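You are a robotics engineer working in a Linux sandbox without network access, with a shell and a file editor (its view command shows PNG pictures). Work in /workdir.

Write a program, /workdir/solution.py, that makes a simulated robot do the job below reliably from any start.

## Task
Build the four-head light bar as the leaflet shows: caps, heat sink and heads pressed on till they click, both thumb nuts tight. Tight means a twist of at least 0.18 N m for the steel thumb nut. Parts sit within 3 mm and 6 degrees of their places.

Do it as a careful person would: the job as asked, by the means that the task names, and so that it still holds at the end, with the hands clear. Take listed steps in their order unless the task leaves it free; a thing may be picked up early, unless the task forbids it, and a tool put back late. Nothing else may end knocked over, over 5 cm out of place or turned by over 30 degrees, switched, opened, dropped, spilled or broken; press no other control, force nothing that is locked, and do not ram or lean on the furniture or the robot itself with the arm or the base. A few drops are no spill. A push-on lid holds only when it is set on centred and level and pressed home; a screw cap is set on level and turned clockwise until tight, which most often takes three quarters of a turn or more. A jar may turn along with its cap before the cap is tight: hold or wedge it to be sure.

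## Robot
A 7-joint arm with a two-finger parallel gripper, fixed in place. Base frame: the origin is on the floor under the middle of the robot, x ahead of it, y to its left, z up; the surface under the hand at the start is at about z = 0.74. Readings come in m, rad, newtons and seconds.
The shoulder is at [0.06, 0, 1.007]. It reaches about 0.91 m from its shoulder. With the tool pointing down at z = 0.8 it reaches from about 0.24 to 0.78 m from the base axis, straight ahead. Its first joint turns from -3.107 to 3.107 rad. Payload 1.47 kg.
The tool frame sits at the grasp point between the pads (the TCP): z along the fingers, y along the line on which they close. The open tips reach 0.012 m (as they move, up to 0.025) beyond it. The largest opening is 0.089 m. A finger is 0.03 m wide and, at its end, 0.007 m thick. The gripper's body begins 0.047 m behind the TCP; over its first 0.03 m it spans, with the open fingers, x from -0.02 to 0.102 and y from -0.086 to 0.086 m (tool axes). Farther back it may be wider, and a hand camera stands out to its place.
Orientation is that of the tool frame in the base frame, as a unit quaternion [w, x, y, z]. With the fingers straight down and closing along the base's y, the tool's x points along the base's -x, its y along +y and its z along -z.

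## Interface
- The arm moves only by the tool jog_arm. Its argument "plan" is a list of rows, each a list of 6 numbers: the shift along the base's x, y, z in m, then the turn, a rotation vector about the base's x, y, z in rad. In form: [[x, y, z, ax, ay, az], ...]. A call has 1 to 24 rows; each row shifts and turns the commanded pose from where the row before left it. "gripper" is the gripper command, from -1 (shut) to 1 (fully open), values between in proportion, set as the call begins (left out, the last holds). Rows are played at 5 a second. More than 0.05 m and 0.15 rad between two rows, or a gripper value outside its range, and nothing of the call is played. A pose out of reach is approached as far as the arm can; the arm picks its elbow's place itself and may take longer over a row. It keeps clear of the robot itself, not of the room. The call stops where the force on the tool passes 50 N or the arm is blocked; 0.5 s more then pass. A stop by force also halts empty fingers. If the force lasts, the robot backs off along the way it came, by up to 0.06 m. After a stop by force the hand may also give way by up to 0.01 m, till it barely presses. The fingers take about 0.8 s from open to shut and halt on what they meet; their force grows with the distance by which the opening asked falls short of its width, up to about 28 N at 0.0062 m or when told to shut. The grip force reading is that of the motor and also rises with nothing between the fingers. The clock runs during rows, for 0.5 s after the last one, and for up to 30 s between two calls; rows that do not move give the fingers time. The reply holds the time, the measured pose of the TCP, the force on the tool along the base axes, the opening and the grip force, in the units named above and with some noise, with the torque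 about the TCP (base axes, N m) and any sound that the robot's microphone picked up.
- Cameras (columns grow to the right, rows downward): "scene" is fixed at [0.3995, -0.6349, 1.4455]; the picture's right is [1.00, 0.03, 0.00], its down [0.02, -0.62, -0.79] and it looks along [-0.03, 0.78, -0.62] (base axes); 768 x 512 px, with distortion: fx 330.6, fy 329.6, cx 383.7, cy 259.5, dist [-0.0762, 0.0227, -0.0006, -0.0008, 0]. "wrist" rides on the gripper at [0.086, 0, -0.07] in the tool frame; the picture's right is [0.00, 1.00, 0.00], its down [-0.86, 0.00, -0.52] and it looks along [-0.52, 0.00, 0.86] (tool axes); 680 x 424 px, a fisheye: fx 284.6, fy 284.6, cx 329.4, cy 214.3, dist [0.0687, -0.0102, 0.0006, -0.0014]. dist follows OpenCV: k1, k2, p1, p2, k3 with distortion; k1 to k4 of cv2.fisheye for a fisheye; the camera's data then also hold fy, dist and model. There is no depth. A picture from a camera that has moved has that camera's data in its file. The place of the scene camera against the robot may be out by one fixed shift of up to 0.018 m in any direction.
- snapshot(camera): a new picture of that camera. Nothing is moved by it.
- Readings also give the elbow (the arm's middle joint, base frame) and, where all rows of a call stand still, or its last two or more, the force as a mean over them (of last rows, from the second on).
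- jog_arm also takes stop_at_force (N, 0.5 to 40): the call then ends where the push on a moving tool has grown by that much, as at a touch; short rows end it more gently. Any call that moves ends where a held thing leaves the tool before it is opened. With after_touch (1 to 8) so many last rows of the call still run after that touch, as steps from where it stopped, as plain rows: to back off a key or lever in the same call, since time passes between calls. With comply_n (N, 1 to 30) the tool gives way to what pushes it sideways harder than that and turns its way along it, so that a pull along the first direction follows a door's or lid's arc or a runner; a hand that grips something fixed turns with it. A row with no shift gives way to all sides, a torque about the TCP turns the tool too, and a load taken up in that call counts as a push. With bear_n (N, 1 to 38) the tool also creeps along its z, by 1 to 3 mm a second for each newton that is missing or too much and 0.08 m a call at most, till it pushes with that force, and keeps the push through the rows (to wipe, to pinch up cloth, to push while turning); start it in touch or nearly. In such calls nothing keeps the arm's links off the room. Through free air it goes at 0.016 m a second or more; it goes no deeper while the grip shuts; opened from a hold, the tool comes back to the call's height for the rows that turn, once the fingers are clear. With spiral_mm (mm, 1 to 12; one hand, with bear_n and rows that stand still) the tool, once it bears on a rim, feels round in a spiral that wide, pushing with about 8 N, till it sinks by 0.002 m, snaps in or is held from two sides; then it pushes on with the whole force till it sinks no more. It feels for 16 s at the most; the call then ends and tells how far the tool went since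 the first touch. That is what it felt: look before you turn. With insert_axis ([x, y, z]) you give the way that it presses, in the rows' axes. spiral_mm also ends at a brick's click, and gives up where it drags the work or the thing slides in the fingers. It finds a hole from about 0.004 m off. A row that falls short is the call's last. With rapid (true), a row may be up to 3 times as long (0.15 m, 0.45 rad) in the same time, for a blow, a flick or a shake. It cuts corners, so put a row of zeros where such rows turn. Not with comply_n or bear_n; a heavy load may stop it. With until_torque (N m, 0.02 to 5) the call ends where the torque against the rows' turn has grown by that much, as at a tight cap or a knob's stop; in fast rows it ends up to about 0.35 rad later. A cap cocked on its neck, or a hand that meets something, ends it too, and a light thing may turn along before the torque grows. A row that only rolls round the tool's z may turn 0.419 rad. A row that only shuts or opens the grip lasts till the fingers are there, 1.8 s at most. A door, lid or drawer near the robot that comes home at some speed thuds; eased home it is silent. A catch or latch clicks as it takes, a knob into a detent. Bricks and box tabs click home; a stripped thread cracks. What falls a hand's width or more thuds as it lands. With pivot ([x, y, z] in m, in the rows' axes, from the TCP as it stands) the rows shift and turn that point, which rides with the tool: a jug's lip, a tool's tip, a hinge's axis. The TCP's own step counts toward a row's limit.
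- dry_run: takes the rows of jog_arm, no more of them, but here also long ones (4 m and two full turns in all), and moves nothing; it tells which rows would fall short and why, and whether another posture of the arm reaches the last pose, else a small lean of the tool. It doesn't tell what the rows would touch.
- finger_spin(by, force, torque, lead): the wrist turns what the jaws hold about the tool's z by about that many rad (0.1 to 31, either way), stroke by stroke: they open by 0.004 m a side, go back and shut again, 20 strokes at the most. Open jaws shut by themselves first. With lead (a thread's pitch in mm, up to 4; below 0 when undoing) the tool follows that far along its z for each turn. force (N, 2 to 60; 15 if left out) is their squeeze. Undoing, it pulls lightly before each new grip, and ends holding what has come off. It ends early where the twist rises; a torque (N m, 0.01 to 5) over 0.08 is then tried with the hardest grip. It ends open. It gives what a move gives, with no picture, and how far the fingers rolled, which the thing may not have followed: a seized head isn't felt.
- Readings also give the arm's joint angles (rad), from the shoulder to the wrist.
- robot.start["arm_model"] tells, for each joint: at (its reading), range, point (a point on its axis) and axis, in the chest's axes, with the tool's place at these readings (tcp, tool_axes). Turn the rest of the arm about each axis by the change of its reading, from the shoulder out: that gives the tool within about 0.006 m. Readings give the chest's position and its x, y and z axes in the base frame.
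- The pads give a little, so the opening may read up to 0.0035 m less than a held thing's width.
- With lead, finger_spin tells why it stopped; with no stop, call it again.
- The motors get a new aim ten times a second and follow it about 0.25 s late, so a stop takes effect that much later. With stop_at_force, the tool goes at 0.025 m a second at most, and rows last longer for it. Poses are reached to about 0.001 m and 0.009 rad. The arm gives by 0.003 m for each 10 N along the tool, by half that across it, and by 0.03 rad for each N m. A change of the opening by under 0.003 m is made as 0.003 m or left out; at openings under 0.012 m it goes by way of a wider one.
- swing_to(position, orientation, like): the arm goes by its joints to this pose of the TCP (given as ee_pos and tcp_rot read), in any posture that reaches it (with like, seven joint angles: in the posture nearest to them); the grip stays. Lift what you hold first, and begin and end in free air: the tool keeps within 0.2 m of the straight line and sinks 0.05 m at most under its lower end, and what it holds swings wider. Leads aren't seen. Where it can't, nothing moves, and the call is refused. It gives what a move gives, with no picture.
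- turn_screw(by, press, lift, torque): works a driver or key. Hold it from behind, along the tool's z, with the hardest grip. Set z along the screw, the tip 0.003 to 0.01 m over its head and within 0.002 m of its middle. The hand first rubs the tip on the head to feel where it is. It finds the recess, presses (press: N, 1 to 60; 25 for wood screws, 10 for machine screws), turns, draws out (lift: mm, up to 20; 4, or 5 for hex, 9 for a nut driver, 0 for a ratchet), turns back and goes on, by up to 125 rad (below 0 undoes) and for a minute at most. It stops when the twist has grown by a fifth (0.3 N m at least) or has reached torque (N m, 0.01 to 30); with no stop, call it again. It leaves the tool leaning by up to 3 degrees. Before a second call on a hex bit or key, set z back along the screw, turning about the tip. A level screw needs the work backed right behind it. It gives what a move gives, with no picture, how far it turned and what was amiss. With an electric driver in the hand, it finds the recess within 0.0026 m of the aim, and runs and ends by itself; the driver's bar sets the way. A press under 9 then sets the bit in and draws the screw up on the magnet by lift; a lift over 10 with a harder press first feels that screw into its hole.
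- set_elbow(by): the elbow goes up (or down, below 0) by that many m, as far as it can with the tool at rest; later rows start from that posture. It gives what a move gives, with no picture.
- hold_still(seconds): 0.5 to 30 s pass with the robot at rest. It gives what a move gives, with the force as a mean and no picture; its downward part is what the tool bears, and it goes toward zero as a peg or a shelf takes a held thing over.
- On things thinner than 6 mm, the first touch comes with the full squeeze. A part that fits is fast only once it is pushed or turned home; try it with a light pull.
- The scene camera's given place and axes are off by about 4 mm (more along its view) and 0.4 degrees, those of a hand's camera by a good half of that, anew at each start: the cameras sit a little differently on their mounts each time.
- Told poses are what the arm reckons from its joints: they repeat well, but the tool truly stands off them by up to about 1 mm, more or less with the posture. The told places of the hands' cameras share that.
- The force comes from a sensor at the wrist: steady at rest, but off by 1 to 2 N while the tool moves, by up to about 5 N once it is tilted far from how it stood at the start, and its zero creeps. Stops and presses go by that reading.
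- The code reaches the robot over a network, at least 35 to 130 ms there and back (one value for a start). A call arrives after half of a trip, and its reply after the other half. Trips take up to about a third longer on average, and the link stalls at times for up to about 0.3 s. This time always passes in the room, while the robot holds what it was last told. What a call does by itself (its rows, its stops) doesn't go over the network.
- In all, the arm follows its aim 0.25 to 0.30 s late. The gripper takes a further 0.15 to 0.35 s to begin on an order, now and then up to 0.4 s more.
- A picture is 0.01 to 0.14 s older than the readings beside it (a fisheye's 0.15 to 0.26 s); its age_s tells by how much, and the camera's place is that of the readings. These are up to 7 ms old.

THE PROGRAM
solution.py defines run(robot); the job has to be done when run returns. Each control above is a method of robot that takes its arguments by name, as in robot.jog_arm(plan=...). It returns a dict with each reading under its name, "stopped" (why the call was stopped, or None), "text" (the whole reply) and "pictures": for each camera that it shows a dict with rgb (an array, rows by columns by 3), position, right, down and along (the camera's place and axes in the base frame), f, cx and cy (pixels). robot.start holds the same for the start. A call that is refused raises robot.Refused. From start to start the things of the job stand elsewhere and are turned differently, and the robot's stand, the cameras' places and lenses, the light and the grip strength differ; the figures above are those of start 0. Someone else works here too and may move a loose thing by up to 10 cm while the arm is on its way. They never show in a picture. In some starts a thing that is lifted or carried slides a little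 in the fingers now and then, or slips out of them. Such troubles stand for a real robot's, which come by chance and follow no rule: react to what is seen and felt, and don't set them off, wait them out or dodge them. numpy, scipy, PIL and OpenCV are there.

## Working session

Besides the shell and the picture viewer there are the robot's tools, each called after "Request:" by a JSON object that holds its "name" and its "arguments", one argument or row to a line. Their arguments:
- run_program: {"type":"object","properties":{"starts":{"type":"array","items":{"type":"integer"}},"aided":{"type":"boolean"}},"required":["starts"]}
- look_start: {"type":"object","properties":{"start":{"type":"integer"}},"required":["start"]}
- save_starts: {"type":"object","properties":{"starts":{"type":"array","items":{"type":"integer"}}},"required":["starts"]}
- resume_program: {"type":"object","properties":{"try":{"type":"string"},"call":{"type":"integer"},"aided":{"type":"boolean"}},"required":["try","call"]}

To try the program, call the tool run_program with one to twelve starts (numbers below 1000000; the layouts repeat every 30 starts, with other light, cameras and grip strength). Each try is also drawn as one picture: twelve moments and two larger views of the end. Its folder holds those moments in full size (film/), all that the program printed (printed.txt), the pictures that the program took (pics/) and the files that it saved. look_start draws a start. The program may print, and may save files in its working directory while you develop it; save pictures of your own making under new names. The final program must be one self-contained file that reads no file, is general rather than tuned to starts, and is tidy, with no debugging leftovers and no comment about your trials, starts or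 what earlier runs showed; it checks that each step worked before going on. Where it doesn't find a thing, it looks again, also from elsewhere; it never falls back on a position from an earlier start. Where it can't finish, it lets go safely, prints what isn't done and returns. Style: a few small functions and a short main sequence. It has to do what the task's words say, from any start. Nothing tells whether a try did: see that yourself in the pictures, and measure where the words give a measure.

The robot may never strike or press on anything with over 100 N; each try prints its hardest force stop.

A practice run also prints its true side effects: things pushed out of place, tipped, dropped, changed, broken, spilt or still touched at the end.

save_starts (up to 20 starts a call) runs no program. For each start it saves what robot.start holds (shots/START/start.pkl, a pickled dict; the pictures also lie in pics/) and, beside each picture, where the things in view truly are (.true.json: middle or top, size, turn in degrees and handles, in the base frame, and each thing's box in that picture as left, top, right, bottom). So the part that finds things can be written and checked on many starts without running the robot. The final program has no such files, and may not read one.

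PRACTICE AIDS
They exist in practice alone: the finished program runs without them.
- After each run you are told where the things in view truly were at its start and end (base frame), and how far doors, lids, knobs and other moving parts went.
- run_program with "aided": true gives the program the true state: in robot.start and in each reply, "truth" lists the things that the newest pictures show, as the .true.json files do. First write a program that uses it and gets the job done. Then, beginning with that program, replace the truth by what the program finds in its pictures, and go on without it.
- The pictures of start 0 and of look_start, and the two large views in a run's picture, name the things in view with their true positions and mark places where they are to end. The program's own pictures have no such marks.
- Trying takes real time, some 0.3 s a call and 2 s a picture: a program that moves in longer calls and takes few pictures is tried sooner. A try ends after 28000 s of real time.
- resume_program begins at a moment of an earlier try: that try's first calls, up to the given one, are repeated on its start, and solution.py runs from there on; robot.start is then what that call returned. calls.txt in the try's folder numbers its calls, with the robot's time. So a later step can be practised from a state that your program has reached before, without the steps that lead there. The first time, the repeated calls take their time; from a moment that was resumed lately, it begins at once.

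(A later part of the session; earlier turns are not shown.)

```bash
cd /workdir && cat src/f_stray* src/g_plan*
```

```text
# ---------------------------------------------------------------- finding a part that has fallen

def all_round(count):
    """Directions spread evenly over the sphere."""
    z, angle = np.linspace(-1, 1, 2 * count + 1)[1::2], np.arange(count) * math.pi * (3 - math.sqrt(5))
    return np.c_[np.sqrt(1 - z * z) * np.cos(angle), np.sqrt(1 - z * z) * np.sin(angle), z]


SIGHTS = all_round(300)


def hull_edges(hull, spacing):
    """Short pieces of a hull's edges: their middles, their runs and the normals of their two faces."""
    pieces = []
    for face, (corners, others) in enumerate(zip(hull.simplices, hull.neighbors)):
        for corner, other in enumerate(others):
            a, b = hull.points[np.delete(corners, corner)]
            normals, count = hull.equations[[face, other], :3], math.ceil(norm(b - a) / spacing)
            if face < other and normals[0] @ normals[1] < 0.9999:
                pieces += [(a + (b - a) * (i + 0.5) / count, (b - a) / count, *normals) for i in range(count)]
    return pieces


def first_hits(hulls, points, sight):
    """How far beyond each point a look from this side meets a hull, with the normal there and which it is."""
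    depths, normals = [], []
    for hull in hulls:
        planes = hull.equations
        rate = planes[:, :3] @ sight + 1e-9
        reach = (points @ planes[:, :3].T + planes[:, 3]) / rate
        front = np.where(rate > 0, reach, -np.inf)
        depths.append(np.where(front.max(1) < reach[:, rate < 0].min(1) - 1e-5, front.max(1), np.inf))
        normals.append(planes[front.argmax(1), :3])
    nearest, each = np.argmin(depths, 0), np.arange(len(points))
    return np.array(depths)[nearest, each], np.array(normals)[nearest, each], nearest


def some_of(weights, count):
    run = np.cumsum(weights)
    return np.searchsorted(run, (np.arange(count) + 0.5) * run[-1] / count)


@lru_cache
def sketches(kind):
    """What shows of a part from each of the sights: points on its edges, with their runs, their faces'
    normals and their whole length; and points on its faces, with their normals and shades."""
    hulls = [ConvexHull(solid - kind.middle) for solid, _ in kind.shape]
    shades = np.array([shade for _, shade in kind.shape])
    edges = np.array([piece for hull in hulls for piece in hull_edges(hull, kind.size / 15)])
    points, runs, sides = edges[:, 0], edges[:, 1], edges[:, 2:]
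    rays = np.random.default_rng(0).uniform(-0.5, 0.5, (600, 3)) * np.ptp(points, axis=0)
    sharp, rows = sides.prod(1).sum(1) < 0.6, []
    for sight in SIGHTS:
        facing = sides @ sight > 0
        shown = np.flatnonzero(facing.any(1) & (sharp | ~facing.all(1)))
        shown = shown[first_hits(hulls, points[shown], sight)[0] > -0.0003]
        lengths = np.linalg.norm(np.cross(runs[shown], sight), axis=1)
        shown = shown[some_of(lengths, 96)]
        depths, normals, solids = first_hits(hulls, rays, sight)
        hit = some_of(np.isfinite(depths), 96)
        rows.append((points[shown], runs[shown], (sides * facing[..., None])[shown], lengths.sum(),
                     rays[hit] - depths[hit, None] * sight, normals[hit], shades[solids[hit]]))
    return [np.array(column, np.float32) for column in zip(*rows)]


def likeness(view, images, kind, turns, places, stride):
    """How well a picture bears out a part in each of these attitudes and places.

    Its edges have to show, above all those of the faces that the light from above makes bright;
    its faces have to be shaded so, and not to be bare bench."""
    sight = (np.einsum("ni,nij->nj", view.eye - places, turns) @ SIGHTS.T).argmax(1)
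    points, runs, sides, length, spots, normals, shades = (
        table[sight, ::stride] if table.ndim > 1 else table[sight] / table.mean() for table in sketches(kind))
    lines, bright, bare = images

    def pixels(points):
        return view.project(points @ turns.transpose(0, 2, 1) + places[:, None])

    def at(image, pixels):
        return image[tuple(np.clip(np.round(pixels), 0, view.size - 1).astype(int).T[::-1])].T

    def light(normals):
        return np.maximum(0, np.einsum("n...i,ni->n...", normals, turns[:, 2])) ** 2

    starts, spots = pixels(points), pixels(spots)
    way = (pixels(points + runs) - starts) @ (1, 1j)
    match = (at(lines, starts) * np.conj(way) / (way + 1e-9)).real
    edges = np.average(match, 1, 0.25 + light(sides).max(2))
    both = np.array([at(bright, spots) + 10, shades * (0.4 + 0.6 * light(normals))])
    seen, due = both / both.mean(2, keepdims=True) - 1
    shading = (2 * (seen * due).mean(1) + 0.01) / ((seen ** 2 + due ** 2).mean(1) + 0.01)
    return (edges - 0.2) * np.sqrt(length) + 0.5 * shading - 0.7 * at(bare, spots).mean(1)


def clues(view, kind, blur):
    """A picture's edges, brightness and what can't be this part, for a search that may be off by blur pixels."""
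    bare = 1 - np.nan_to_num(view.stuff["part"], nan=1) * view.free
    if kind is CAP:
        bare = np.clip(2 - view.channels["blue"] / 30, 0, 1)
    lines = ndimage.gaussian_filter(view.lines, blur) * 2.5 * blur
    return lines / np.maximum(1, abs(lines)), ndimage.gaussian_filter(view.channels["bright"], blur - 1), bare


def varied(turns, places, scores, count):
    """The indices of the best scores, with a handicap for each better one that is tilted and placed alike."""
    groups = np.c_[np.digitize(turns[:, 2, 2], (-0.7, 0.7, 0.98)), np.round(places[:, :2] / 0.03)]
    order, better = np.argsort(-scores)[:30 * count], Counter()
    handicaps = []
    for group in map(tuple, groups[order]):
        better[group] += 1
        handicaps.append(4 * better[group] / count)
    return order[np.argsort(handicaps - scores[order])[:count]]


class Search:
    """Tries a part in many attitudes and places against some pictures."""

    def __init__(self, views, kind, bar, known):
        self.views, self.kind, self.relief = views, kind, Relief(bar, solids_of(known))
        self.twins = [thing.middle for thing in known if thing.kind is kind]
        self.random = np.random.default_rng(0)
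        self.skin = 0.92 * (np.vstack([skin(s, kind.size / 5) for s in kind.solids]) - kind.middle)

    def clearance(self, turns, places):
        points = self.skin @ turns.transpose(0, 2, 1) + places[:, None]
        return self.relief.gaps(points.reshape(-1, 3)).reshape(len(places), -1).min(1)

    def scores(self, turns, places, images, stride=1):
        """The mean likeness in the three most telling of the four pictures that show each place best."""
        clarity = np.array([view.clarity(places) * view.sees(places) for view in self.views])
        chosen = (clarity >= np.sort(clarity, 0)[-4:][0]) & (clarity > 0)
        scores = np.full(clarity.shape, -0.3)
        for view, image, row, some in zip(self.views, images, scores, chosen):
            row[some] = likeness(view, image, self.kind, turns[some], places[some], stride)
        return np.sort(scores, 0)[-3:].mean(0)

    def dropped(self, spots):
        """The part lying at these spots, mostly on one of its faces."""
        count, random = len(spots), self.random
        tilts = np.choose(random.choice(5, count, p=(0.25, 0.3, 0.1, 0.2, 0.15)),
                          [0, TURN / 4, TURN / 2, 0.8 * random.random(count), math.pi * random.random(count)])
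        angles = np.c_[random.integers(4, size=count) * TURN / 4, tilts, TURN * random.random(count)]
        turns = Rotation.from_euler("zyz", angles).as_matrix()
        return turns, spots - self.clearance(turns, spots)[:, None] * UP + 0.04 * self.kind.size * UP / 2

    def improved(self, turns, places, images, step, stride, tries=8):
        """Each attitude and place, or the best of a few near it, with its score."""
        turns, places = np.repeat(turns, tries, 0), np.repeat(places, tries, 0)
        steps = step * self.random.normal(size=(len(turns), 6)) * (self.random.random((len(turns), 6)) < 0.5)
        steps *= self.random.lognormal(0, 0.8, (len(turns), 1))
        steps[::tries] = 0
        turns = Rotation.from_rotvec(steps[:, 3:] / (0.4 * self.kind.size)).as_matrix() @ turns
        places = places + steps[:, :3]
        clearance = self.clearance(turns, places)
        scores = self.scores(turns, places, images, stride) - 20 * np.maximum(abs(clearance - 0.003) - 0.004, 0)
        for twin in self.twins:
            scores -= np.linalg.norm(places - twin, axis=1) < 0.35 * self.kind.size
        best = scores.reshape(-1, tries).argmax(1) + np.arange(0, len(turns), tries)
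        return turns[best], places[best], scores[best]

    def results(self, spots, count):
        """The ways in which the pictures may show the part near these spots, with scores, the best first."""
        spots = spots[self.random.integers(len(spots), size=count)] + self.random.normal(0, 0.002, (count, 3))
        images = [clues(view, self.kind, 2.5) for view in self.views]
        turns, places, scores = map(np.concatenate, zip(*(
            self.improved(*self.dropped(some), images, 0, 3, tries=1) for some in np.array_split(spots, count // 5000))))
        for blur, keep, step, rounds, stride in ((2.5, 600, 0.002, 4, 3), (1.5, 200, 0.001, 8, 2), (1, 48, 0.0006, 16, 1)):
            best = varied(turns, places, scores, keep)
            turns, places = turns[best], places[best]
            images = [clues(view, self.kind, blur) for view in self.views]
            for _ in range(rounds):
                turns, places, scores = self.improved(turns, places, images, step, stride)
        if self.kind is SLEEVE:     # its two ends are alike
            turns[turns[:, 2, 2] < 0] *= (1, -1, -1)
        poses = np.tile(np.eye(4), (len(turns), 1, 1))
        poses[:, :3, :3], poses[:, :3, 3] = turns, places - turns @ self.kind.middle
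        return [(scores[i], Thing(self.kind, poses[i], astray=True)) for i in np.argsort(-scores)]

    def ratings(self, things):
        """The scores of these things just as they are."""
        images = [clues(view, self.kind, 1) for view in self.views]
        return self.scores(np.array([thing.pose[:3, :3] for thing in things]),
                           np.array([thing.middle for thing in things]), images)


# ---------------------------------------------------------------- planning

MARGINS = {0.008: 0.0, 0.005: 0.4, 0.0025: 1.2}     # room round the hand, and the cost of having no more


@dataclass
class Grasp:
    """A thing, and the tool's pose in the thing's frame."""
    thing: Thing
    grip: Grip
    tool: np.ndarray
    lean: float = 0.0
    skew: float = 0.0
    cost: float = 0.0
    slide: float = 0.0          # how far the thing has slid down in the fingers

    @property
    def pose(self):
        """The tool's pose before the fingers close."""
        return self.thing.pose @ upright((0, 0, 0), self.skew) @ self.tool


@dataclass
class Bench:
    """What is known of the bench, and the arm that works at it."""
    arm: Arm
    fitted: list                    # the bar and what is on it
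    loose: list = field(default_factory=list)
    held: Grasp = None
    outline: np.ndarray = None
    surveys: int = 0
    failed: list = field(default_factory=list)      # tool poses at which a grasp didn't work

    @property
    def bar(self):
        return self.fitted[0].pose

    @property
    def things(self):
        return self.fitted + self.loose

    @property
    def ceiling(self):
        """A height that is safely over everything but the leaflet."""
        return max(s[:, 2].max() for s in solids_of(t for t in self.things if t.kind is not LEAFLET)) + 0.025

    @property
    def carried(self):
        """The held thing, where it is now."""
        return Thing(self.held.thing.kind, shifted(self.arm.tool @ inverse(self.held.tool), -self.held.slide * UP))

    def free_places(self, kind):
        taken = [apply(inverse(self.bar), thing.pose[:3, 3]) / MM for thing in self.fitted if thing.kind is kind]
        return [place for place in kind.seat.places if all(apart(place, other) > 10 for other in taken)]

    def relief(self, margin, without=None):
        return Relief(self.bar, solids_of(t for t in self.things if t is not without), margin)

    def body(self):
        """Points on the hand and on what it holds, with some room for that to slide, in the tool frame."""
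        if not self.held:
            return hand_points(MAX_GAP - 0.07, 0.035)
        skins = apply(self.carried.pose, np.vstack([skin(solid, 0.008) for solid in self.held.thing.kind.solids]))
        return np.vstack([hand_points(self.held.grip.width * MM), apply(inverse(self.arm.tool), skins - 0.01 * UP)])

    def inland(self, point):
        """How far a point is from the bench's edge."""
        return cv2.pointPolygonTest(self.outline, (float(point[0]), float(point[1])), True)


def crowding(reliefs, points):
    """The cost of having the hand's points this near to other things."""
    return next((cost for relief, cost in zip(reliefs, MARGINS.values())
                 if relief.headroom(points) > 0.0008), math.inf)


def reachable(bench, T, relief):
    """Whether the arm gets to T without touching anything, and can lift a thing from there."""
    joints = bench.arm.posture(T)
    return (joints is not None and relief.headroom(bench.arm.forearm(joints)) > 0
            and bench.arm.posture(shifted(T, (bench.ceiling - BENCH_Z) * UP)) is not None)


def has_failed(bench, T):
    return any(apart(T[:, 3], other[:, 3]) < 0.02 and norm(T - other) < 0.3 for other in bench.failed)


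def awkwardness(bench, grasp, reliefs):
    """A cost that grows with the tool's roll and with what is in its way or its sight."""
    T = grasp.pose
    if has_failed(bench, T):
        return math.inf
    hidden = reliefs[-1].hides(grasp.thing.middle + 0.01 * UP, apply(T, bench.arm.camera[:3, 3]) + 0.1 * UP)
    return crowding(reliefs, apply(T, grasp.grip.points)) + hidden + 0.1 * abs(bench.arm.polar(T)[5])


def best_first(bench, thing, options):
    """Those of these grasps that the arm can do, the best first."""
    reliefs = [bench.relief(margin, without=thing) for margin in MARGINS]
    queue = sorted((grasp.cost + abs(grasp.lean) + grasp.lean ** 2 + abs(grasp.skew), index, False, grasp)
                   for index, grasp in enumerate(options))
    while queue and queue[0][0] < math.inf:
        cost, index, weighed, grasp = heapq.heappop(queue)
        if not weighed:
            heapq.heappush(queue, (cost + awkwardness(bench, grasp, reliefs), index, True, grasp))
        elif reachable(bench, grasp.pose, reliefs[1]):
            grasp.cost = cost
            yield grasp


def grasps(thing, grips):
    """The ways to take a thing in these grips, of which the earlier are the better."""
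    for rank, grip in enumerate(grips):
        for yaw, lean, shift, skew in itertools.product(grip.yaws, grip.leans, grip.shifts, grip.skews):
            yield Grasp(thing, grip, grip.pose(yaw, lean, shift), lean, skew, rank)


def crossings(thing):
    """Tool poses in a stray's frame, near to fingers down, that close across its core.

    Each is at a point by which the core can be held, and comes with the width there and a cost."""
    core, up = thing.kind.core, thing.pose[2, :3]
    half = np.ptp(core, axis=0) / 2
    flats = half * (bool(thing.kind.period), bool(thing.kind.period), 1)
    sides = [(math.cos(yaw), math.sin(yaw), 0) for yaw in (turns(4) if thing.kind.period else ANY)]
    for across in np.array([*sides, UP, -UP]):
        if abs(across @ up) < 0.55:
            level = np.cross(up, across) / norm(np.cross(up, across))
            axes = np.c_[level, across, np.cross(level, across)]
            offsets = np.array([(0, 0, 0), (0.6, 0, 0), (-0.6, 0, 0), (0, 0, -0.6)]) @ axes.T * flats
            for offset in np.unique(np.round(offsets / 0.003), axis=0) * 0.003:
                T = pose(core.mean(0) + offset)
                T[:3, :3] = axes
                yield T, 2 * norm(half * across), 2 * abs(across @ up) + norm(offset / half)


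def stray_grasps(thing):
    """The ways to take a part that lies anyhow, with the cost of how it can then be set down."""
    kind = thing.kind
    if thing.pose[2, 2] > 0.8:
        yield from (replace(grasp, cost=grasp.cost + 2) for grasp in grasps(thing, kind.grips + kind.other_grips))
    points = np.vstack([skin(solid) for solid in kind.solids]) if kind.period else kind.core
    for (T, width, cost), lean, along, depth in itertools.product(
            crossings(thing), LEANS, (0, 6, -6, 12, -12), (8, 4, 2)):
        tool = T @ pose(turn=(0, lean, 0)) @ pose((along * MM, 0, depth * MM - tip_depth(width)))
        x, y, z = apply(inverse(tool), points).T
        in_the_way = (abs(x) < 0.017) & (abs(y) > width / 2 + 0.0012) & (z < tip_depth(width) + 0.002)
        if not in_the_way.any() and z.min() > -0.04:
            grasp = Grasp(thing, Grip(width / MM), tool, lean)
            total = cost + 0.02 * abs(along) + 2 / depth + resting(grasp)[0]
            for play in (8, 4):
                yield Grasp(thing, Grip(width / MM, play=play), tool, lean, cost=total + 5 / play)


def fitting_grasp(bench, things):
    """The best grasp in which one of these things can be fitted straight away, or None."""
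    options = [next(best_first(bench, thing, grasps(thing, thing.kind.grips)), None)
               for thing in things if thing.pose[2, 2] > 0.8]
    return min(filter(None, options), key=lambda grasp: grasp.cost, default=None)


def free_spots(bench, thing):
    """Places on the bench within easy reach that have room for the thing, the best first."""
    relief = bench.relief(0, without=thing)
    room = cv2.distanceTransform((relief.heights == 0).astype(np.uint8), cv2.DIST_L2, 3) * MM
    radius, spots = radius_of(thing.kind.solids), []
    for x, y in itertools.product(*(np.arange(low, high, 0.025) for low, high in AREA.T)):
        point = apply(bench.bar, (x, y, 0))
        column, row = np.round(((x, y) - relief.LOW) / MM).astype(int)
        spare = min(room[row, column], bench.inland(point) - 0.02) - radius
        if spare > 0.012 and 0.36 < apart(point, bench.arm.shoulder) < 0.66:
            spots.append((abs(apart(point, thing.middle) - 0.2) - 10 * min(spare, 0.06), point))
    return [point for _, point in sorted(spots, key=lambda spot: spot[0])]


def resting(grasp):
    """How badly the grasped thing comes down at best, with the tool's lean and height for that.

    It should stand upright, or else lie on a face, and fall no further than it must."""
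    kind, leans = grasp.thing.kind, np.arange(-9, 27) / 20
    ups = np.c_[np.sin(leans), 0 * leans, -np.cos(leans)]
    part = (ups @ apply(inverse(grasp.tool), np.vstack(kind.solids)).T).min(1)
    hand = (ups @ np.vstack(fingers(FINGER, grasp.grip.width * MM) + PALM).T).min(1) - MM
    tilts = np.arccos(np.clip(ups @ grasp.tool[2, :3], -1, 1))
    topples_at = math.atan2(*np.ptp(kind.core, axis=0)[::2])
    costs = (3 * np.round(tilts / (TURN / 4)) + 4 * (wrap(tilts, TURN / 4) / topples_at) ** 2
             + np.maximum(0, part - hand) / 0.005 + 0.5 * abs(leans - grasp.lean))
    best = costs.argmin()
    return costs[best], leans[best], -min(part[best], hand[best])


def setting(grasp):
    """The tool's pose that brings the grasped thing down at the origin.

    The camera is toward x, unless the thing comes to lie: then the thing's top is."""
    _, lean, height = resting(grasp)
    T = pointing_down(height * UP, 0, lean)
    rest = T @ inverse(grasp.tool)
    turn = -math.atan2(rest[1, 2], rest[0, 2]) if rest[2, 2] < 0.7 else 0
    return upright((0, 0, 0), turn) @ shifted(T, apply(rest, grasp.thing.kind.middle) * (-1, -1, 0))


def parking(bench, grasp):
    """A tool pose for putting the grasped thing down where it can then be taken on, or None."""
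    thing, down, onward = grasp.thing, setting(grasp), grasp.thing.kind.grips[0]
    reliefs = [bench.relief(margin, without=thing) for margin in MARGINS]
    again = [down @ inverse(grasp.tool) @ onward.pose(yaw, onward.leans[0], onward.shifts[0])
             for yaw in onward.yaws[::1 + len(onward.yaws) // 8]]

    def suits(T, grip):
        return (not has_failed(bench, T) and crowding(reliefs, apply(T, grip.points)) < 1
                and reachable(bench, T, reliefs[0]))

    for spot in free_spots(bench, thing)[:150]:
        for roll in (0, 0.5, -0.5, 1, -1, 1.6, -1.6, 2.3, -2.3):
            frame = upright(spot, bench.arm.polar(pose(spot))[0] + roll)
            if suits(frame @ down, grasp.grip) and (thing.astray or any(suits(frame @ T, onward) for T in again)):
                return frame @ down
    return None


def parking_grasp(bench, things):
    """A grasp in which one of these things, or else one that is in their way, can be moved; or None."""
    def distance(other):
        return min((apart(other.middle, thing.middle) for thing in things), default=math.inf)

    near = [t for t in bench.loose if t.kind in SMALL_PARTS and t not in things and distance(t) < 0.1]
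    for thing in things + sorted(near, key=distance):
        options = stray_grasps(thing) if thing.astray else grasps(thing, thing.kind.other_grips)
        for grasp in itertools.islice(best_first(bench, thing, options), 6):
            if parking(bench, grasp) is not None:
                return grasp
    return None


def seat_pose(bar, grasp, place, height):
    """The pose of a grasped part over its place, turned so that the camera is behind the bar."""
    kind = grasp.thing.kind
    spare = wrap(TURN / 4 - kind.seat.yaw - yaw_of(grasp.tool))
    turn = round(spare / kind.period) * kind.period if kind.period else spare
    return bar @ upright(MM * np.array([*place, height]), kind.seat.yaw + turn)


def cheapest_way(cost, start, end):
    """The cells on the cheapest way over a grid of costs."""
    steps = [step for step in itertools.product((-1, 0, 1), repeat=2) if any(step)]
    total = np.full(cost.shape, math.inf)
    total[end] = 0
    for _ in range(sum(cost.shape)):
        total = np.min([total] + [np.roll(total, step, (0, 1)) + norm(step) * cost for step in steps], 0)
    way = [start]
    while way[-1] != end:
        way.append(min((tuple(np.add(way[-1], step) % cost.shape) for step in steps), key=total.__getitem__))
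    return way + [end]


def route(bench, start, end):
    """Points from start to end that keep over the bare bench where they can."""
    near, far = (bench.relief(bench.held.grip.width * MM / 2 + margin).heights[::10, ::10] for margin in (0.035, 0.07))
    heights = np.maximum(near, far - 0.06)
    rows, columns = np.indices(heights.shape)
    points = apply(bench.bar, 10 * MM * np.stack([columns, rows, 0 * rows], -1) + (*Relief.LOW, 0))

    def distances(point):
        return np.linalg.norm((points - point)[..., :2], axis=-1)

    risky = (np.apply_along_axis(bench.inland, -1, points) < 0.06) | (abs(distances(bench.arm.shoulder) - 0.49) > 0.19)
    ends = [np.unravel_index(distances(point).argmin(), heights.shape) for point in (start, end)]
    way = np.array([points[cell] for cell in cheapest_way(1 + heights / 0.015 + 20 * risky, *ends)])
    way = ndimage.gaussian_filter1d(way, 2, axis=0, mode="nearest")
    return way + np.linspace(start - way[0], end - way[-1], len(way))


def low_path(bench, goal):
    """Tool poses that lift the held thing and bring it over the goal, just clear of all on the way."""
    arm, relief, body = bench.arm, bench.relief(0.012), bench.body()
    way = route(bench, arm.tcp, goal[:3, 3])[:, :2]
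    run = np.r_[0, np.cumsum(np.linalg.norm(np.diff(way, axis=0), axis=1) + 1e-9)]
    first, last = arm.polar(arm.tool)[3:], arm.polar(goal)[3:]
    shares = np.linspace(0, 1, 2 + int(max(run[-1] / 0.018, norm(last - first) / 0.1)))
    places = np.transpose([np.interp(shares * run[-1], run, column) for column in way.T])
    poses = [arm.from_polar(*arm.polar(pose((x, y, 0)))[:3], *(first + share * (last - first)))
             for (x, y), share in zip(places, shares)]
    needed = np.array([0.012 - relief.headroom(apply(T, body)) for T in poses])
    needed[[0, -1]] = np.maximum(needed[[0, -1]], (arm.tcp[2], goal[2, 3]))
    index = np.arange(len(poses))
    heights = (needed - 0.014 * np.maximum(0, abs(index[:, None] - index) - 1)).max(1)
    return [shifted(T, height * UP) for T, height in zip(poses, heights)]
```

```bash
cd /workdir && cat src/h_work*
```

```text
# ---------------------------------------------------------------- getting about

def above_all(bench, T):
    """T, raised till the hand is over everything but the leaflet."""
    return shifted(T, max(0.0, bench.ceiling - apply(T, bench.body())[:, 2].min()) * UP)


def swing_room(bench, goal):
    """The hand's least headroom on a swing to the goal."""
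    arm, relief, body = bench.arm, bench.relief(0.015), bench.body()
    end = arm.posture(goal)
    if end is None:
        raise Trouble("a place is out of reach")
    return min(relief.headroom(apply(arm.forward(joints)[0], body)) for joints in np.linspace(arm.joints, end, 25)[2:-2])


def lift_clear(bench):
    height = above_all(bench, bench.arm.tool)[2, 3] - bench.arm.tcp[2]
    if height > 0.003:
        bench.arm.rise(height)


def travel(bench, goal):
    """Bring the empty hand over the goal, by way of two nearer and higher places if something is between."""
    arm = bench.arm
    lift_clear(bench)
    over = above_all(bench, goal)
    if swing_room(bench, over) < 0.008:
        note("detour", swing_room(bench, over))  #DEV
        for bearing, distance, z, lean_x, lean_y, roll in [arm.polar(arm.tool), arm.polar(over)]:
            arm.swing_to(arm.from_polar(bearing, min(distance, 0.5), z + 0.05, lean_x, lean_y, roll))
    arm.swing_to(over)


def check_grip(bench):
    if bench.arm.gap < (bench.held.grip.width - 4.5) * MM:
        thing = bench.carried
        note("slip", rel(bench, thing.pose))  #DEV
        bench.held = None
        bench.loose.append(Thing(thing.kind, thing.pose, astray=True))
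        raise Trouble(f"the {thing.kind.name} slipped out")


def carry(bench, goal):
    """Bring the held thing over the goal, low and without haste, so that a fall does it no harm."""
    stopped = bench.arm.through(low_path(bench, goal), 0.024)
    check_grip(bench)
    if stopped and apart(bench.arm.tcp, goal[:3, 3]) > 0.01:
        raise Trouble(f"the arm was stopped on its way: {stopped}")


def approach(arm, goal):
    """Go to a goal near by as exactly as the arm can, feeling for anything in the way. Tells if it got there."""
    if arm.line_to(goal, 0.01, stop_at_force=5):
        return arm.tcp[2] - goal[2, 3] < 0.0025
    for _ in range(2):
        if apart(arm.tcp, goal[:3, 3]) > 0.0004:
            arm.jog([0.6 * step_between(arm.tool, goal)])
    return True


# ---------------------------------------------------------------- looking round

def locate_bar(arm, view):
    """The bar's pose, and close pictures of it that also show how the camera sits on the hand."""
    bar, share = spot_bar(view)
    for bearing in (0, 0.6, -0.6, 1.2, -1.2):
        if share < 0.5:
            arm.swing_to(arm.from_polar(bearing, 0.5, 1.2, 0, -0.5))
            bar, share = spot_bar(arm.look(MAX_GAP))
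    if share < 0.5:
        raise Trouble("the bar is not to be seen")
    views = []
    for quarter in (0, 2, 1):
        arm.swing_to(arm.aimed_at(apply(bar, 0.06 * UP), yaw_of(bar) + quarter * TURN / 4, 0, 0.22))
        views.append(arm.look())
    bar, arm.mount = calibrate(views, bar, arm.mount)
    return bar, views


def viewpoint(arm, spot, distance):
    """A tool pose within reach from which the camera looks down on a spot of the bench."""
    bearing, out = arm.polar(pose(spot))[:2]
    bearing, out, *rest = arm.polar(arm.aimed_at(spot, bearing, np.clip(1.5 * (out - 0.35), 0.1, 0.5), distance))
    return arm.from_polar(bearing, np.clip(out, 0.32, 0.76), *rest)


def pictures_of(bench, spots, distance):
    views = []
    for spot in spots:
        goal = viewpoint(bench.arm, spot, distance)
        if bench.arm.posture(above_all(bench, goal)) is not None:
            travel(bench, goal)
        views.append(bench.arm.look(MAX_GAP))
    return views


def tour(bench):
    """Pictures of the whole bench, each time from slightly different places."""
    offset = (0, 0.05, -0.05)[bench.surveys % 3]
    bench.surveys += 1
    spots = [(way * (x + offset), y, 0) for y, way in ((-0.13, 1), (0.17, -1)) for x in np.linspace(-0.46, 0.46, 5)]
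    return pictures_of(bench, apply(bench.bar, spots), 0.33)


def seated(bench, kind):
    """Parts of this kind as they would be if they had fallen into their free places."""
    seat = kind.seat
    return [Thing(kind, bench.bar @ upright(MM * np.array([*place, height]), seat.yaw), astray=True)
            for place in bench.free_places(kind) for height in np.linspace(seat.home, seat.entered, 5)]


def suspects(bench, kind, views):
    """Spots at which a lost part may be, by these pictures and closer ones of the bar."""
    spots = [(way * x, y, 0.05) for y, way in ((-0.04, 1), (0.08, -1)) for x in (-0.2, -0.07, 0.07, 0.2)]
    views = views + pictures_of(bench, apply(bench.bar, spots), 0.22)
    chart = Chart(bench.bar, AREA, 0.004)
    spots = np.array([chart.place(*cell)[:3, 3] for cell in np.argwhere(chart.filled(views, "part", 0.007) > 0.5)])
    explained = Relief(bench.bar, solids_of(t for t in bench.loose if t.kind is not STRIP), 0.008)
    spots = [spot for spot in spots[explained.gaps(spots + MM * UP) > 0] if bench.inland(spot) > -0.01]
    results = Search(views, kind, bench.bar, bench.things).results(np.array(spots), 100000)
    distinct = []
    for things, count in (([thing for _, thing in results], 4), (seated(bench, kind), 8)):
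        for thing in things:
            if len(distinct) < count and all(apart(thing.middle, other) > 0.02 for other in distinct):
                distinct.append(thing.middle)
    note("suspects", kind.name, [(round(float(s), 2), np.round(rel(bench, pose(t.middle))[:3]).tolist()) for s, t in results if any(apart(t.middle, d) < 1e-6 for d in distinct)])  #DEV
    yield from distinct


def examine(bench, kind, spot):
    """The ways in which close pictures may show a part at this spot, each with its score."""
    around = apply(upright(spot, yaw_of(bench.bar)), [(0.07, 0, 0), (-0.05, 0.06, 0), (-0.05, -0.06, 0)])
    views = pictures_of(bench, around, 0.2)
    search = Search(views, kind, bench.bar, bench.things)
    score, stray = search.results(spot + skin(box(32, 32, 0, 0), 0.002), 20000)[0]
    options = [(score, stray)]
    fallen_in = [thing for thing in seated(bench, kind) if apart(thing.middle, spot) < 0.04]
    if fallen_in:
        ratings = search.ratings(fallen_in)
        options.append((max(0.4, ratings.max() + 0.1), fallen_in[ratings.argmax()]))
    if score < 0.45 or stray.pose[2, 2] > 0.95:
        options += [(max(score, 0.7) + 0.05, thing) for _, thing in guesses(views, kind, bench.bar, bench.things)
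                    if apart(thing.middle, spot) < 0.03]
    note("examine", kind.name, np.round(rel(bench, pose(spot))[:3]), [(round(float(s), 2), np.round(rel(bench, pose(t.middle))[:3]).tolist(), round(math.degrees(math.acos(min(1, t.pose[2, 2])))), t.astray) for s, t in options[:1] + sorted(options[1:], key=lambda o: -o[0])[:1]], truth_near(bench, kind, spot))  #DEV
    return options


def failures_at(bench, thing):
    return sum(apart(T[:, 3], thing.middle) < 0.025 for T in bench.failed)


def find(bench, kind, spots):
    """Look closely at these spots till the part shows clearly, and note how it lies. Tells if it did."""
    best, found = 0.25, None
    for spot in spots:
        for score, thing in examine(bench, kind, spot):
            if score - 0.15 * failures_at(bench, thing) > best:
                best, found = score - 0.15 * failures_at(bench, thing), thing
        if best > 0.55:
            break
    if found:
        bench.loose.append(found)
    return bool(found)


def parts_left(bench):
    return [kind for kind in PARTS for _ in bench.free_places(kind)]


def missing(bench):
    return list((Counter(parts_left(bench)) - Counter(thing.kind for thing in bench.loose)).elements())


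def take_stock(bench, views):
    """Find all loose things anew: look again if one is missing, and closer at what has moved."""
    def unchanged(thing):
        return not failures_at(bench, thing) and any(
            old.kind is thing.kind and not old.astray and apart(old.middle, thing.middle) < 0.008 for old in before)

    before = bench.loose
    scenery = [thing for thing in before if not thing.kind.seat]
    bench.loose = detect(views, bench.bar, bench.fitted + scenery) + scenery
    if len(bench.loose) < len(parts_left(bench)) + 2:
        note("short", stock(bench))  #DEV
        views = views + tour(bench)
        bench.loose = detect(views, bench.bar, bench.fitted + scenery) + scenery
    bench.outline = bench_outline(views, bench.bar)
    for thing in [thing for thing in bench.loose if before and thing.kind in SMALL_PARTS and not unchanged(thing)]:
        bench.loose.remove(thing)
        find(bench, thing.kind, itertools.chain([thing.middle], suspects(bench, thing.kind, views)))
    for kind in missing(bench):
        last_seen = [old.middle for old in before if old.astray and old.kind is kind]
        find(bench, kind, itertools.chain(last_seen, suspects(bench, kind, views)))
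    note("stock", stock(bench))  #DEV


# ---------------------------------------------------------------- handling

def sight(thing, view):
    """Correct an upright thing's pose by a picture from over it."""
    seen, share = refit(thing, [view], thing.kind.reaches)
    note("hover", (seen.middle - thing.middle) / MM, wrap(yaw_of(seen.pose) - yaw_of(thing.pose)), share)  #DEV
    if share < 0.35:
        raise Trouble(f"the {thing.kind.name} is no longer where it was")
    thing.pose = seen.pose


def check_between_fingers(thing, view):
    seen, share = refit(thing, [view], (4, 2, 2))
    note("close", (seen.middle - thing.middle) / MM, wrap(yaw_of(seen.pose) - yaw_of(thing.pose)), share)  #DEV
    if share < 0.12 or share > 0.45 and apart(seen.middle, thing.middle) > 0.003:
        raise Trouble(f"the {thing.kind.name} is no longer where it was")


def take(bench, grasp):
    """Look at a thing from over it, go down and close the fingers on it."""
    arm, thing, grip = bench.arm, grasp.thing, grasp.grip
    note("take", thing.kind.name + "*" * thing.astray, rel(bench, thing.pose), "w", grip.width, "play", grip.play, "lean", grasp.lean, "skew", grasp.skew, "cost", grasp.cost, "rest", np.array(resting(grasp)))  #DEV
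    travel(bench, grasp.pose)
    if not thing.astray:
        sight(thing, arm.look(MAX_GAP))
    bench.failed.append(grasp.pose)
    arm.line_to(above_all(bench, grasp.pose), gap=min(grip.open_gap, MAX_GAP))
    arm.jog([STILL])
    if not approach(arm, grasp.pose):
        note("way", (arm.tcp - grasp.pose[:3, 3]) / MM); arm.look()  #DEV
        raise Trouble("something is in the hand's way")
    if not thing.astray:
        check_between_fingers(thing, arm.look())
    if thing.astray: arm.look()  #DEV
    arm.set_gap(0)
    if not -4.5 < arm.gap / MM - grip.width < 2.5:
        note("gap", arm.gap / MM)  #DEV
        arm.set_gap(min(grip.open_gap, MAX_GAP))
        raise Trouble(f"the fingers didn't get hold of the {thing.kind.name}")
    note("gripped", arm.gap / MM, apply(inverse(grasp.pose), arm.tcp) / MM)  #DEV
    grasp.tool = grasp.tool @ pose(apply(inverse(grasp.pose), arm.tcp) * (1, 0, 1))
    bench.held = grasp
    bench.loose.remove(thing)
    bench.failed.pop()


def follow_slide(bench):
    """See how far the held thing has slid down in the fingers."""
    view, kind = bench.arm.look(), bench.held.thing.kind
    check_grip(bench)
    taken = bench.arm.tool @ inverse(bench.held.tool)
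    fits = [fit([view], kind.look, shifted(taken, -depth * UP), [0, 0, 0.002, 0, 0, 0], (4, 2, 2))
            for depth in np.arange(0, 2 * kind.middle[2] - bench.held.grip.tip * MM, 0.003)]
    share, slide = max((share * (1.25 if T is fits[0][0] else 1), (taken - T)[2, 3]) for T, share in fits)
    note("slide", slide / MM, share)  #DEV
    bench.held.slide = slide if slide > 0.0015 and share > 0.25 else 0.0


def let_go(bench):
    """Open the fingers a little. Gives the thing that they held."""
    thing, grip = bench.carried, bench.held.grip
    bench.arm.set_gap(min((grip.width + 8) * MM, MAX_GAP))
    bench.held = None
    return thing


def put_down(bench):
    """Set the held thing down on a free part of the bench, or else where it came from."""
    arm, grasp, kind = bench.arm, bench.held, bench.held.thing.kind
    goal = parking(bench, grasp)
    goal = grasp.pose if goal is None else goal
    note("park", rel(bench, goal @ inverse(grasp.tool)), arm.polar(goal))  #DEV
    carry(bench, goal)
    approach(arm, shifted(goal, 0.008 * UP))
    arm.sink(arm.tcp[2] - goal[2, 3] + 0.006, 4)
    check_grip(bench)
    note("parked at", rel(bench, bench.carried.pose))  #DEV
    if grasp.thing.astray: arm.look()  #DEV
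    off, spot = arm.tcp - goal[:3, 3], let_go(bench).middle
    if not grasp.thing.astray and (norm(off) < 0.006 or kind is COVER):
        bench.loose.append(Thing(kind, shifted(goal, off * (1, 1, 0)) @ inverse(grasp.tool)))
    elif not find(bench, kind, [spot]):
        raise Trouble(f"the {kind.name} didn't stay where it was put")


def fetch(bench, kind):
    """Take a part of this kind so that it can be fitted, after moving strays and what hinders."""
    for _ in range(8):
        things = [thing for thing in bench.loose if thing.kind is kind]
        if not things:
            raise Trouble(f"no {kind.name} is to be seen")
        grasp = parking_grasp(bench, [t for t in bench.loose if t.astray and t.kind in SMALL_PARTS])
        if not grasp:
            grasp = fitting_grasp(bench, things)
            if grasp:
                return take(bench, grasp)
            grasp = parking_grasp(bench, [thing for thing in things if not thing.astray])
        if not grasp:
            break
        take(bench, grasp)
        put_down(bench)
    bench.failed.clear()
    raise Trouble(f"the hand can't get at the {kind.name}")


# ---------------------------------------------------------------- fitting

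def insert(bench, place):
    """Lower the held part into its guides, feeling round for them if it lands on their rim."""
    arm, grasp, clicks = bench.arm, bench.held, bench.arm.clicks
    seat = grasp.thing.kind.seat

    def over(clearance, twist=0.0):
        T = seat_pose(bench.bar, grasp, place, seat.rim + clearance + grasp.slide / MM)
        return T @ upright((0, 0, 0), twist) @ grasp.tool

    def foot():
        return (bench.carried.pose - bench.bar)[2, 3] / MM

    carry(bench, over(20))
    follow_slide(bench)
    for twist in (0, 0.015, -0.015):
        if approach(arm, over(3, twist)):
            arm.sink((foot() - seat.home + 3) * MM, 5)
        note("sunk", rel(bench, bench.carried.pose, place))  #DEV
        check_grip(bench)
        if foot() < seat.rim + 10 and (foot() > seat.entered or grasp.slide and arm.clicks == clicks):
            arm.jog([STILL] * 3, bear_n=6, spiral_mm=4)
            note("spiral", rel(bench, bench.carried.pose, place))  #DEV
        if arm.clicks > clicks:
            return
        if apart(arm.tcp, over(0)[:, 3]) > 0.008:
            break
        if foot() > seat.entered:
            follow_slide(bench)
        if foot() < seat.entered:
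            if seat.clicks or foot() > seat.home + 1.5:
                arm.sink((foot() - seat.home + 8) * MM, 19 if seat.clicks else 10, step=0.001)
                note("pushed", rel(bench, bench.carried.pose, place))  #DEV
            return
        arm.rise(max(0.004, (seat.rim + 4 - foot()) * MM), step=0.01)
    raise Trouble(f"the {grasp.thing.kind.name} doesn't go into its place")


def tighten(arm):
    """Screw the nut down. Tells if it got tight."""
    for _ in range(4):
        reply = arm.read(arm.robot.finger_spin(by=24, force=15, torque=0.3, lead=1))
        if "torque asked for" in (reply["stopped"] or ""):
            return True
    return False


def press_on(arm, thing, force):
    """Press on a fitted part with the finger tips. Gives how far it then stands proud."""
    gap, top = MM * np.array(thing.kind.seat.press)
    goal = pointing_down(apply(thing.pose, (top + tip_depth(gap)) * UP), yaw_of(arm.tool))
    arm.rise(goal[2, 3] + 0.016 - arm.tcp[2], step=0.015)
    arm.set_gap(gap)
    arm.line_to(shifted(goal, 0.014 * UP), 0.02)
    arm.sink(0.018 + force * 0.0003, force)
    return arm.tcp[2] - goal[2, 3]


def install(bench, kind):
    """Fetch a part, fit it at the nearest free place and check that it is home."""
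    arm, seat = bench.arm, kind.seat
    fetch(bench, kind)
    place = min(bench.free_places(kind), key=lambda p: apart(p, apply(inverse(bench.bar), arm.tcp) / MM))
    clicks = arm.clicks
    insert(bench, place)
    thing = Thing(kind, seat_pose(bench.bar, bench.held, place, seat.home - seat.thread))
    tight = tighten(arm) if seat.thread else True
    let_go(bench)
    proud = press_on(arm, thing, 32 if seat.clicks else 4) if arm.clicks == clicks else 0.0
    note("proud", kind.name, proud / MM, "clicks", arm.clicks - clicks)  #DEV
    if not (arm.clicks > clicks if seat.clicks else tight and abs(proud) < 0.0025):
        bench.loose.append(Thing(kind, thing.pose, astray=True))
        raise Trouble(f"the {kind.name} isn't home")
    bench.fitted.append(thing)


def recover(bench):
    """Put down what the hand holds, and look at the bench anew."""
    if bench.held:
        put_down(bench)
    take_stock(bench, tour(bench))


def persist(bench, kind):
    for attempt in range(8):
        try:
            if attempt:
                recover(bench)
            return install(bench, kind)
        except Trouble as trouble:
            print(f"A setback: {trouble}.")
            note("TROUBLE", trouble)  #DEV
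    raise Trouble(f"a {kind.name} could not be fitted")


def prepare(robot):
    arm = Arm(robot)
    bar, views = locate_bar(arm, arm.view(robot.start))
    bench = Bench(arm, [Thing(BAR, bar)])
    views += tour(bench)
    bench.fitted[0].pose, arm.mount = calibrate(views, bar, arm.mount)
    take_stock(bench, views)
    return bench


def withdraw(bench):
    """Let go of what the hand still holds, as low as it gets, and take the hand away."""
    if bench.held:
        try:
            put_down(bench)
        except Trouble:
            if bench.held:
                bench.arm.sink(0.15, 4, step=0.004)
                let_go(bench)
    lift_clear(bench)
    bench.arm.rise(0.04)


def run(robot):
    try:
        bench = prepare(robot)
    except Trouble as trouble:
        print(f"Nothing is done: {trouble}.")
        return
    try:
        for kind in parts_left(bench):
            checkpoint(bench)  #DEV
            persist(bench, kind)
        print("The light bar is built.")
    except Trouble as trouble:
        print(f"Stopped: {trouble}. Not fitted:", ", ".join(kind.name for kind in parts_left(bench)))
    withdraw(bench)
```

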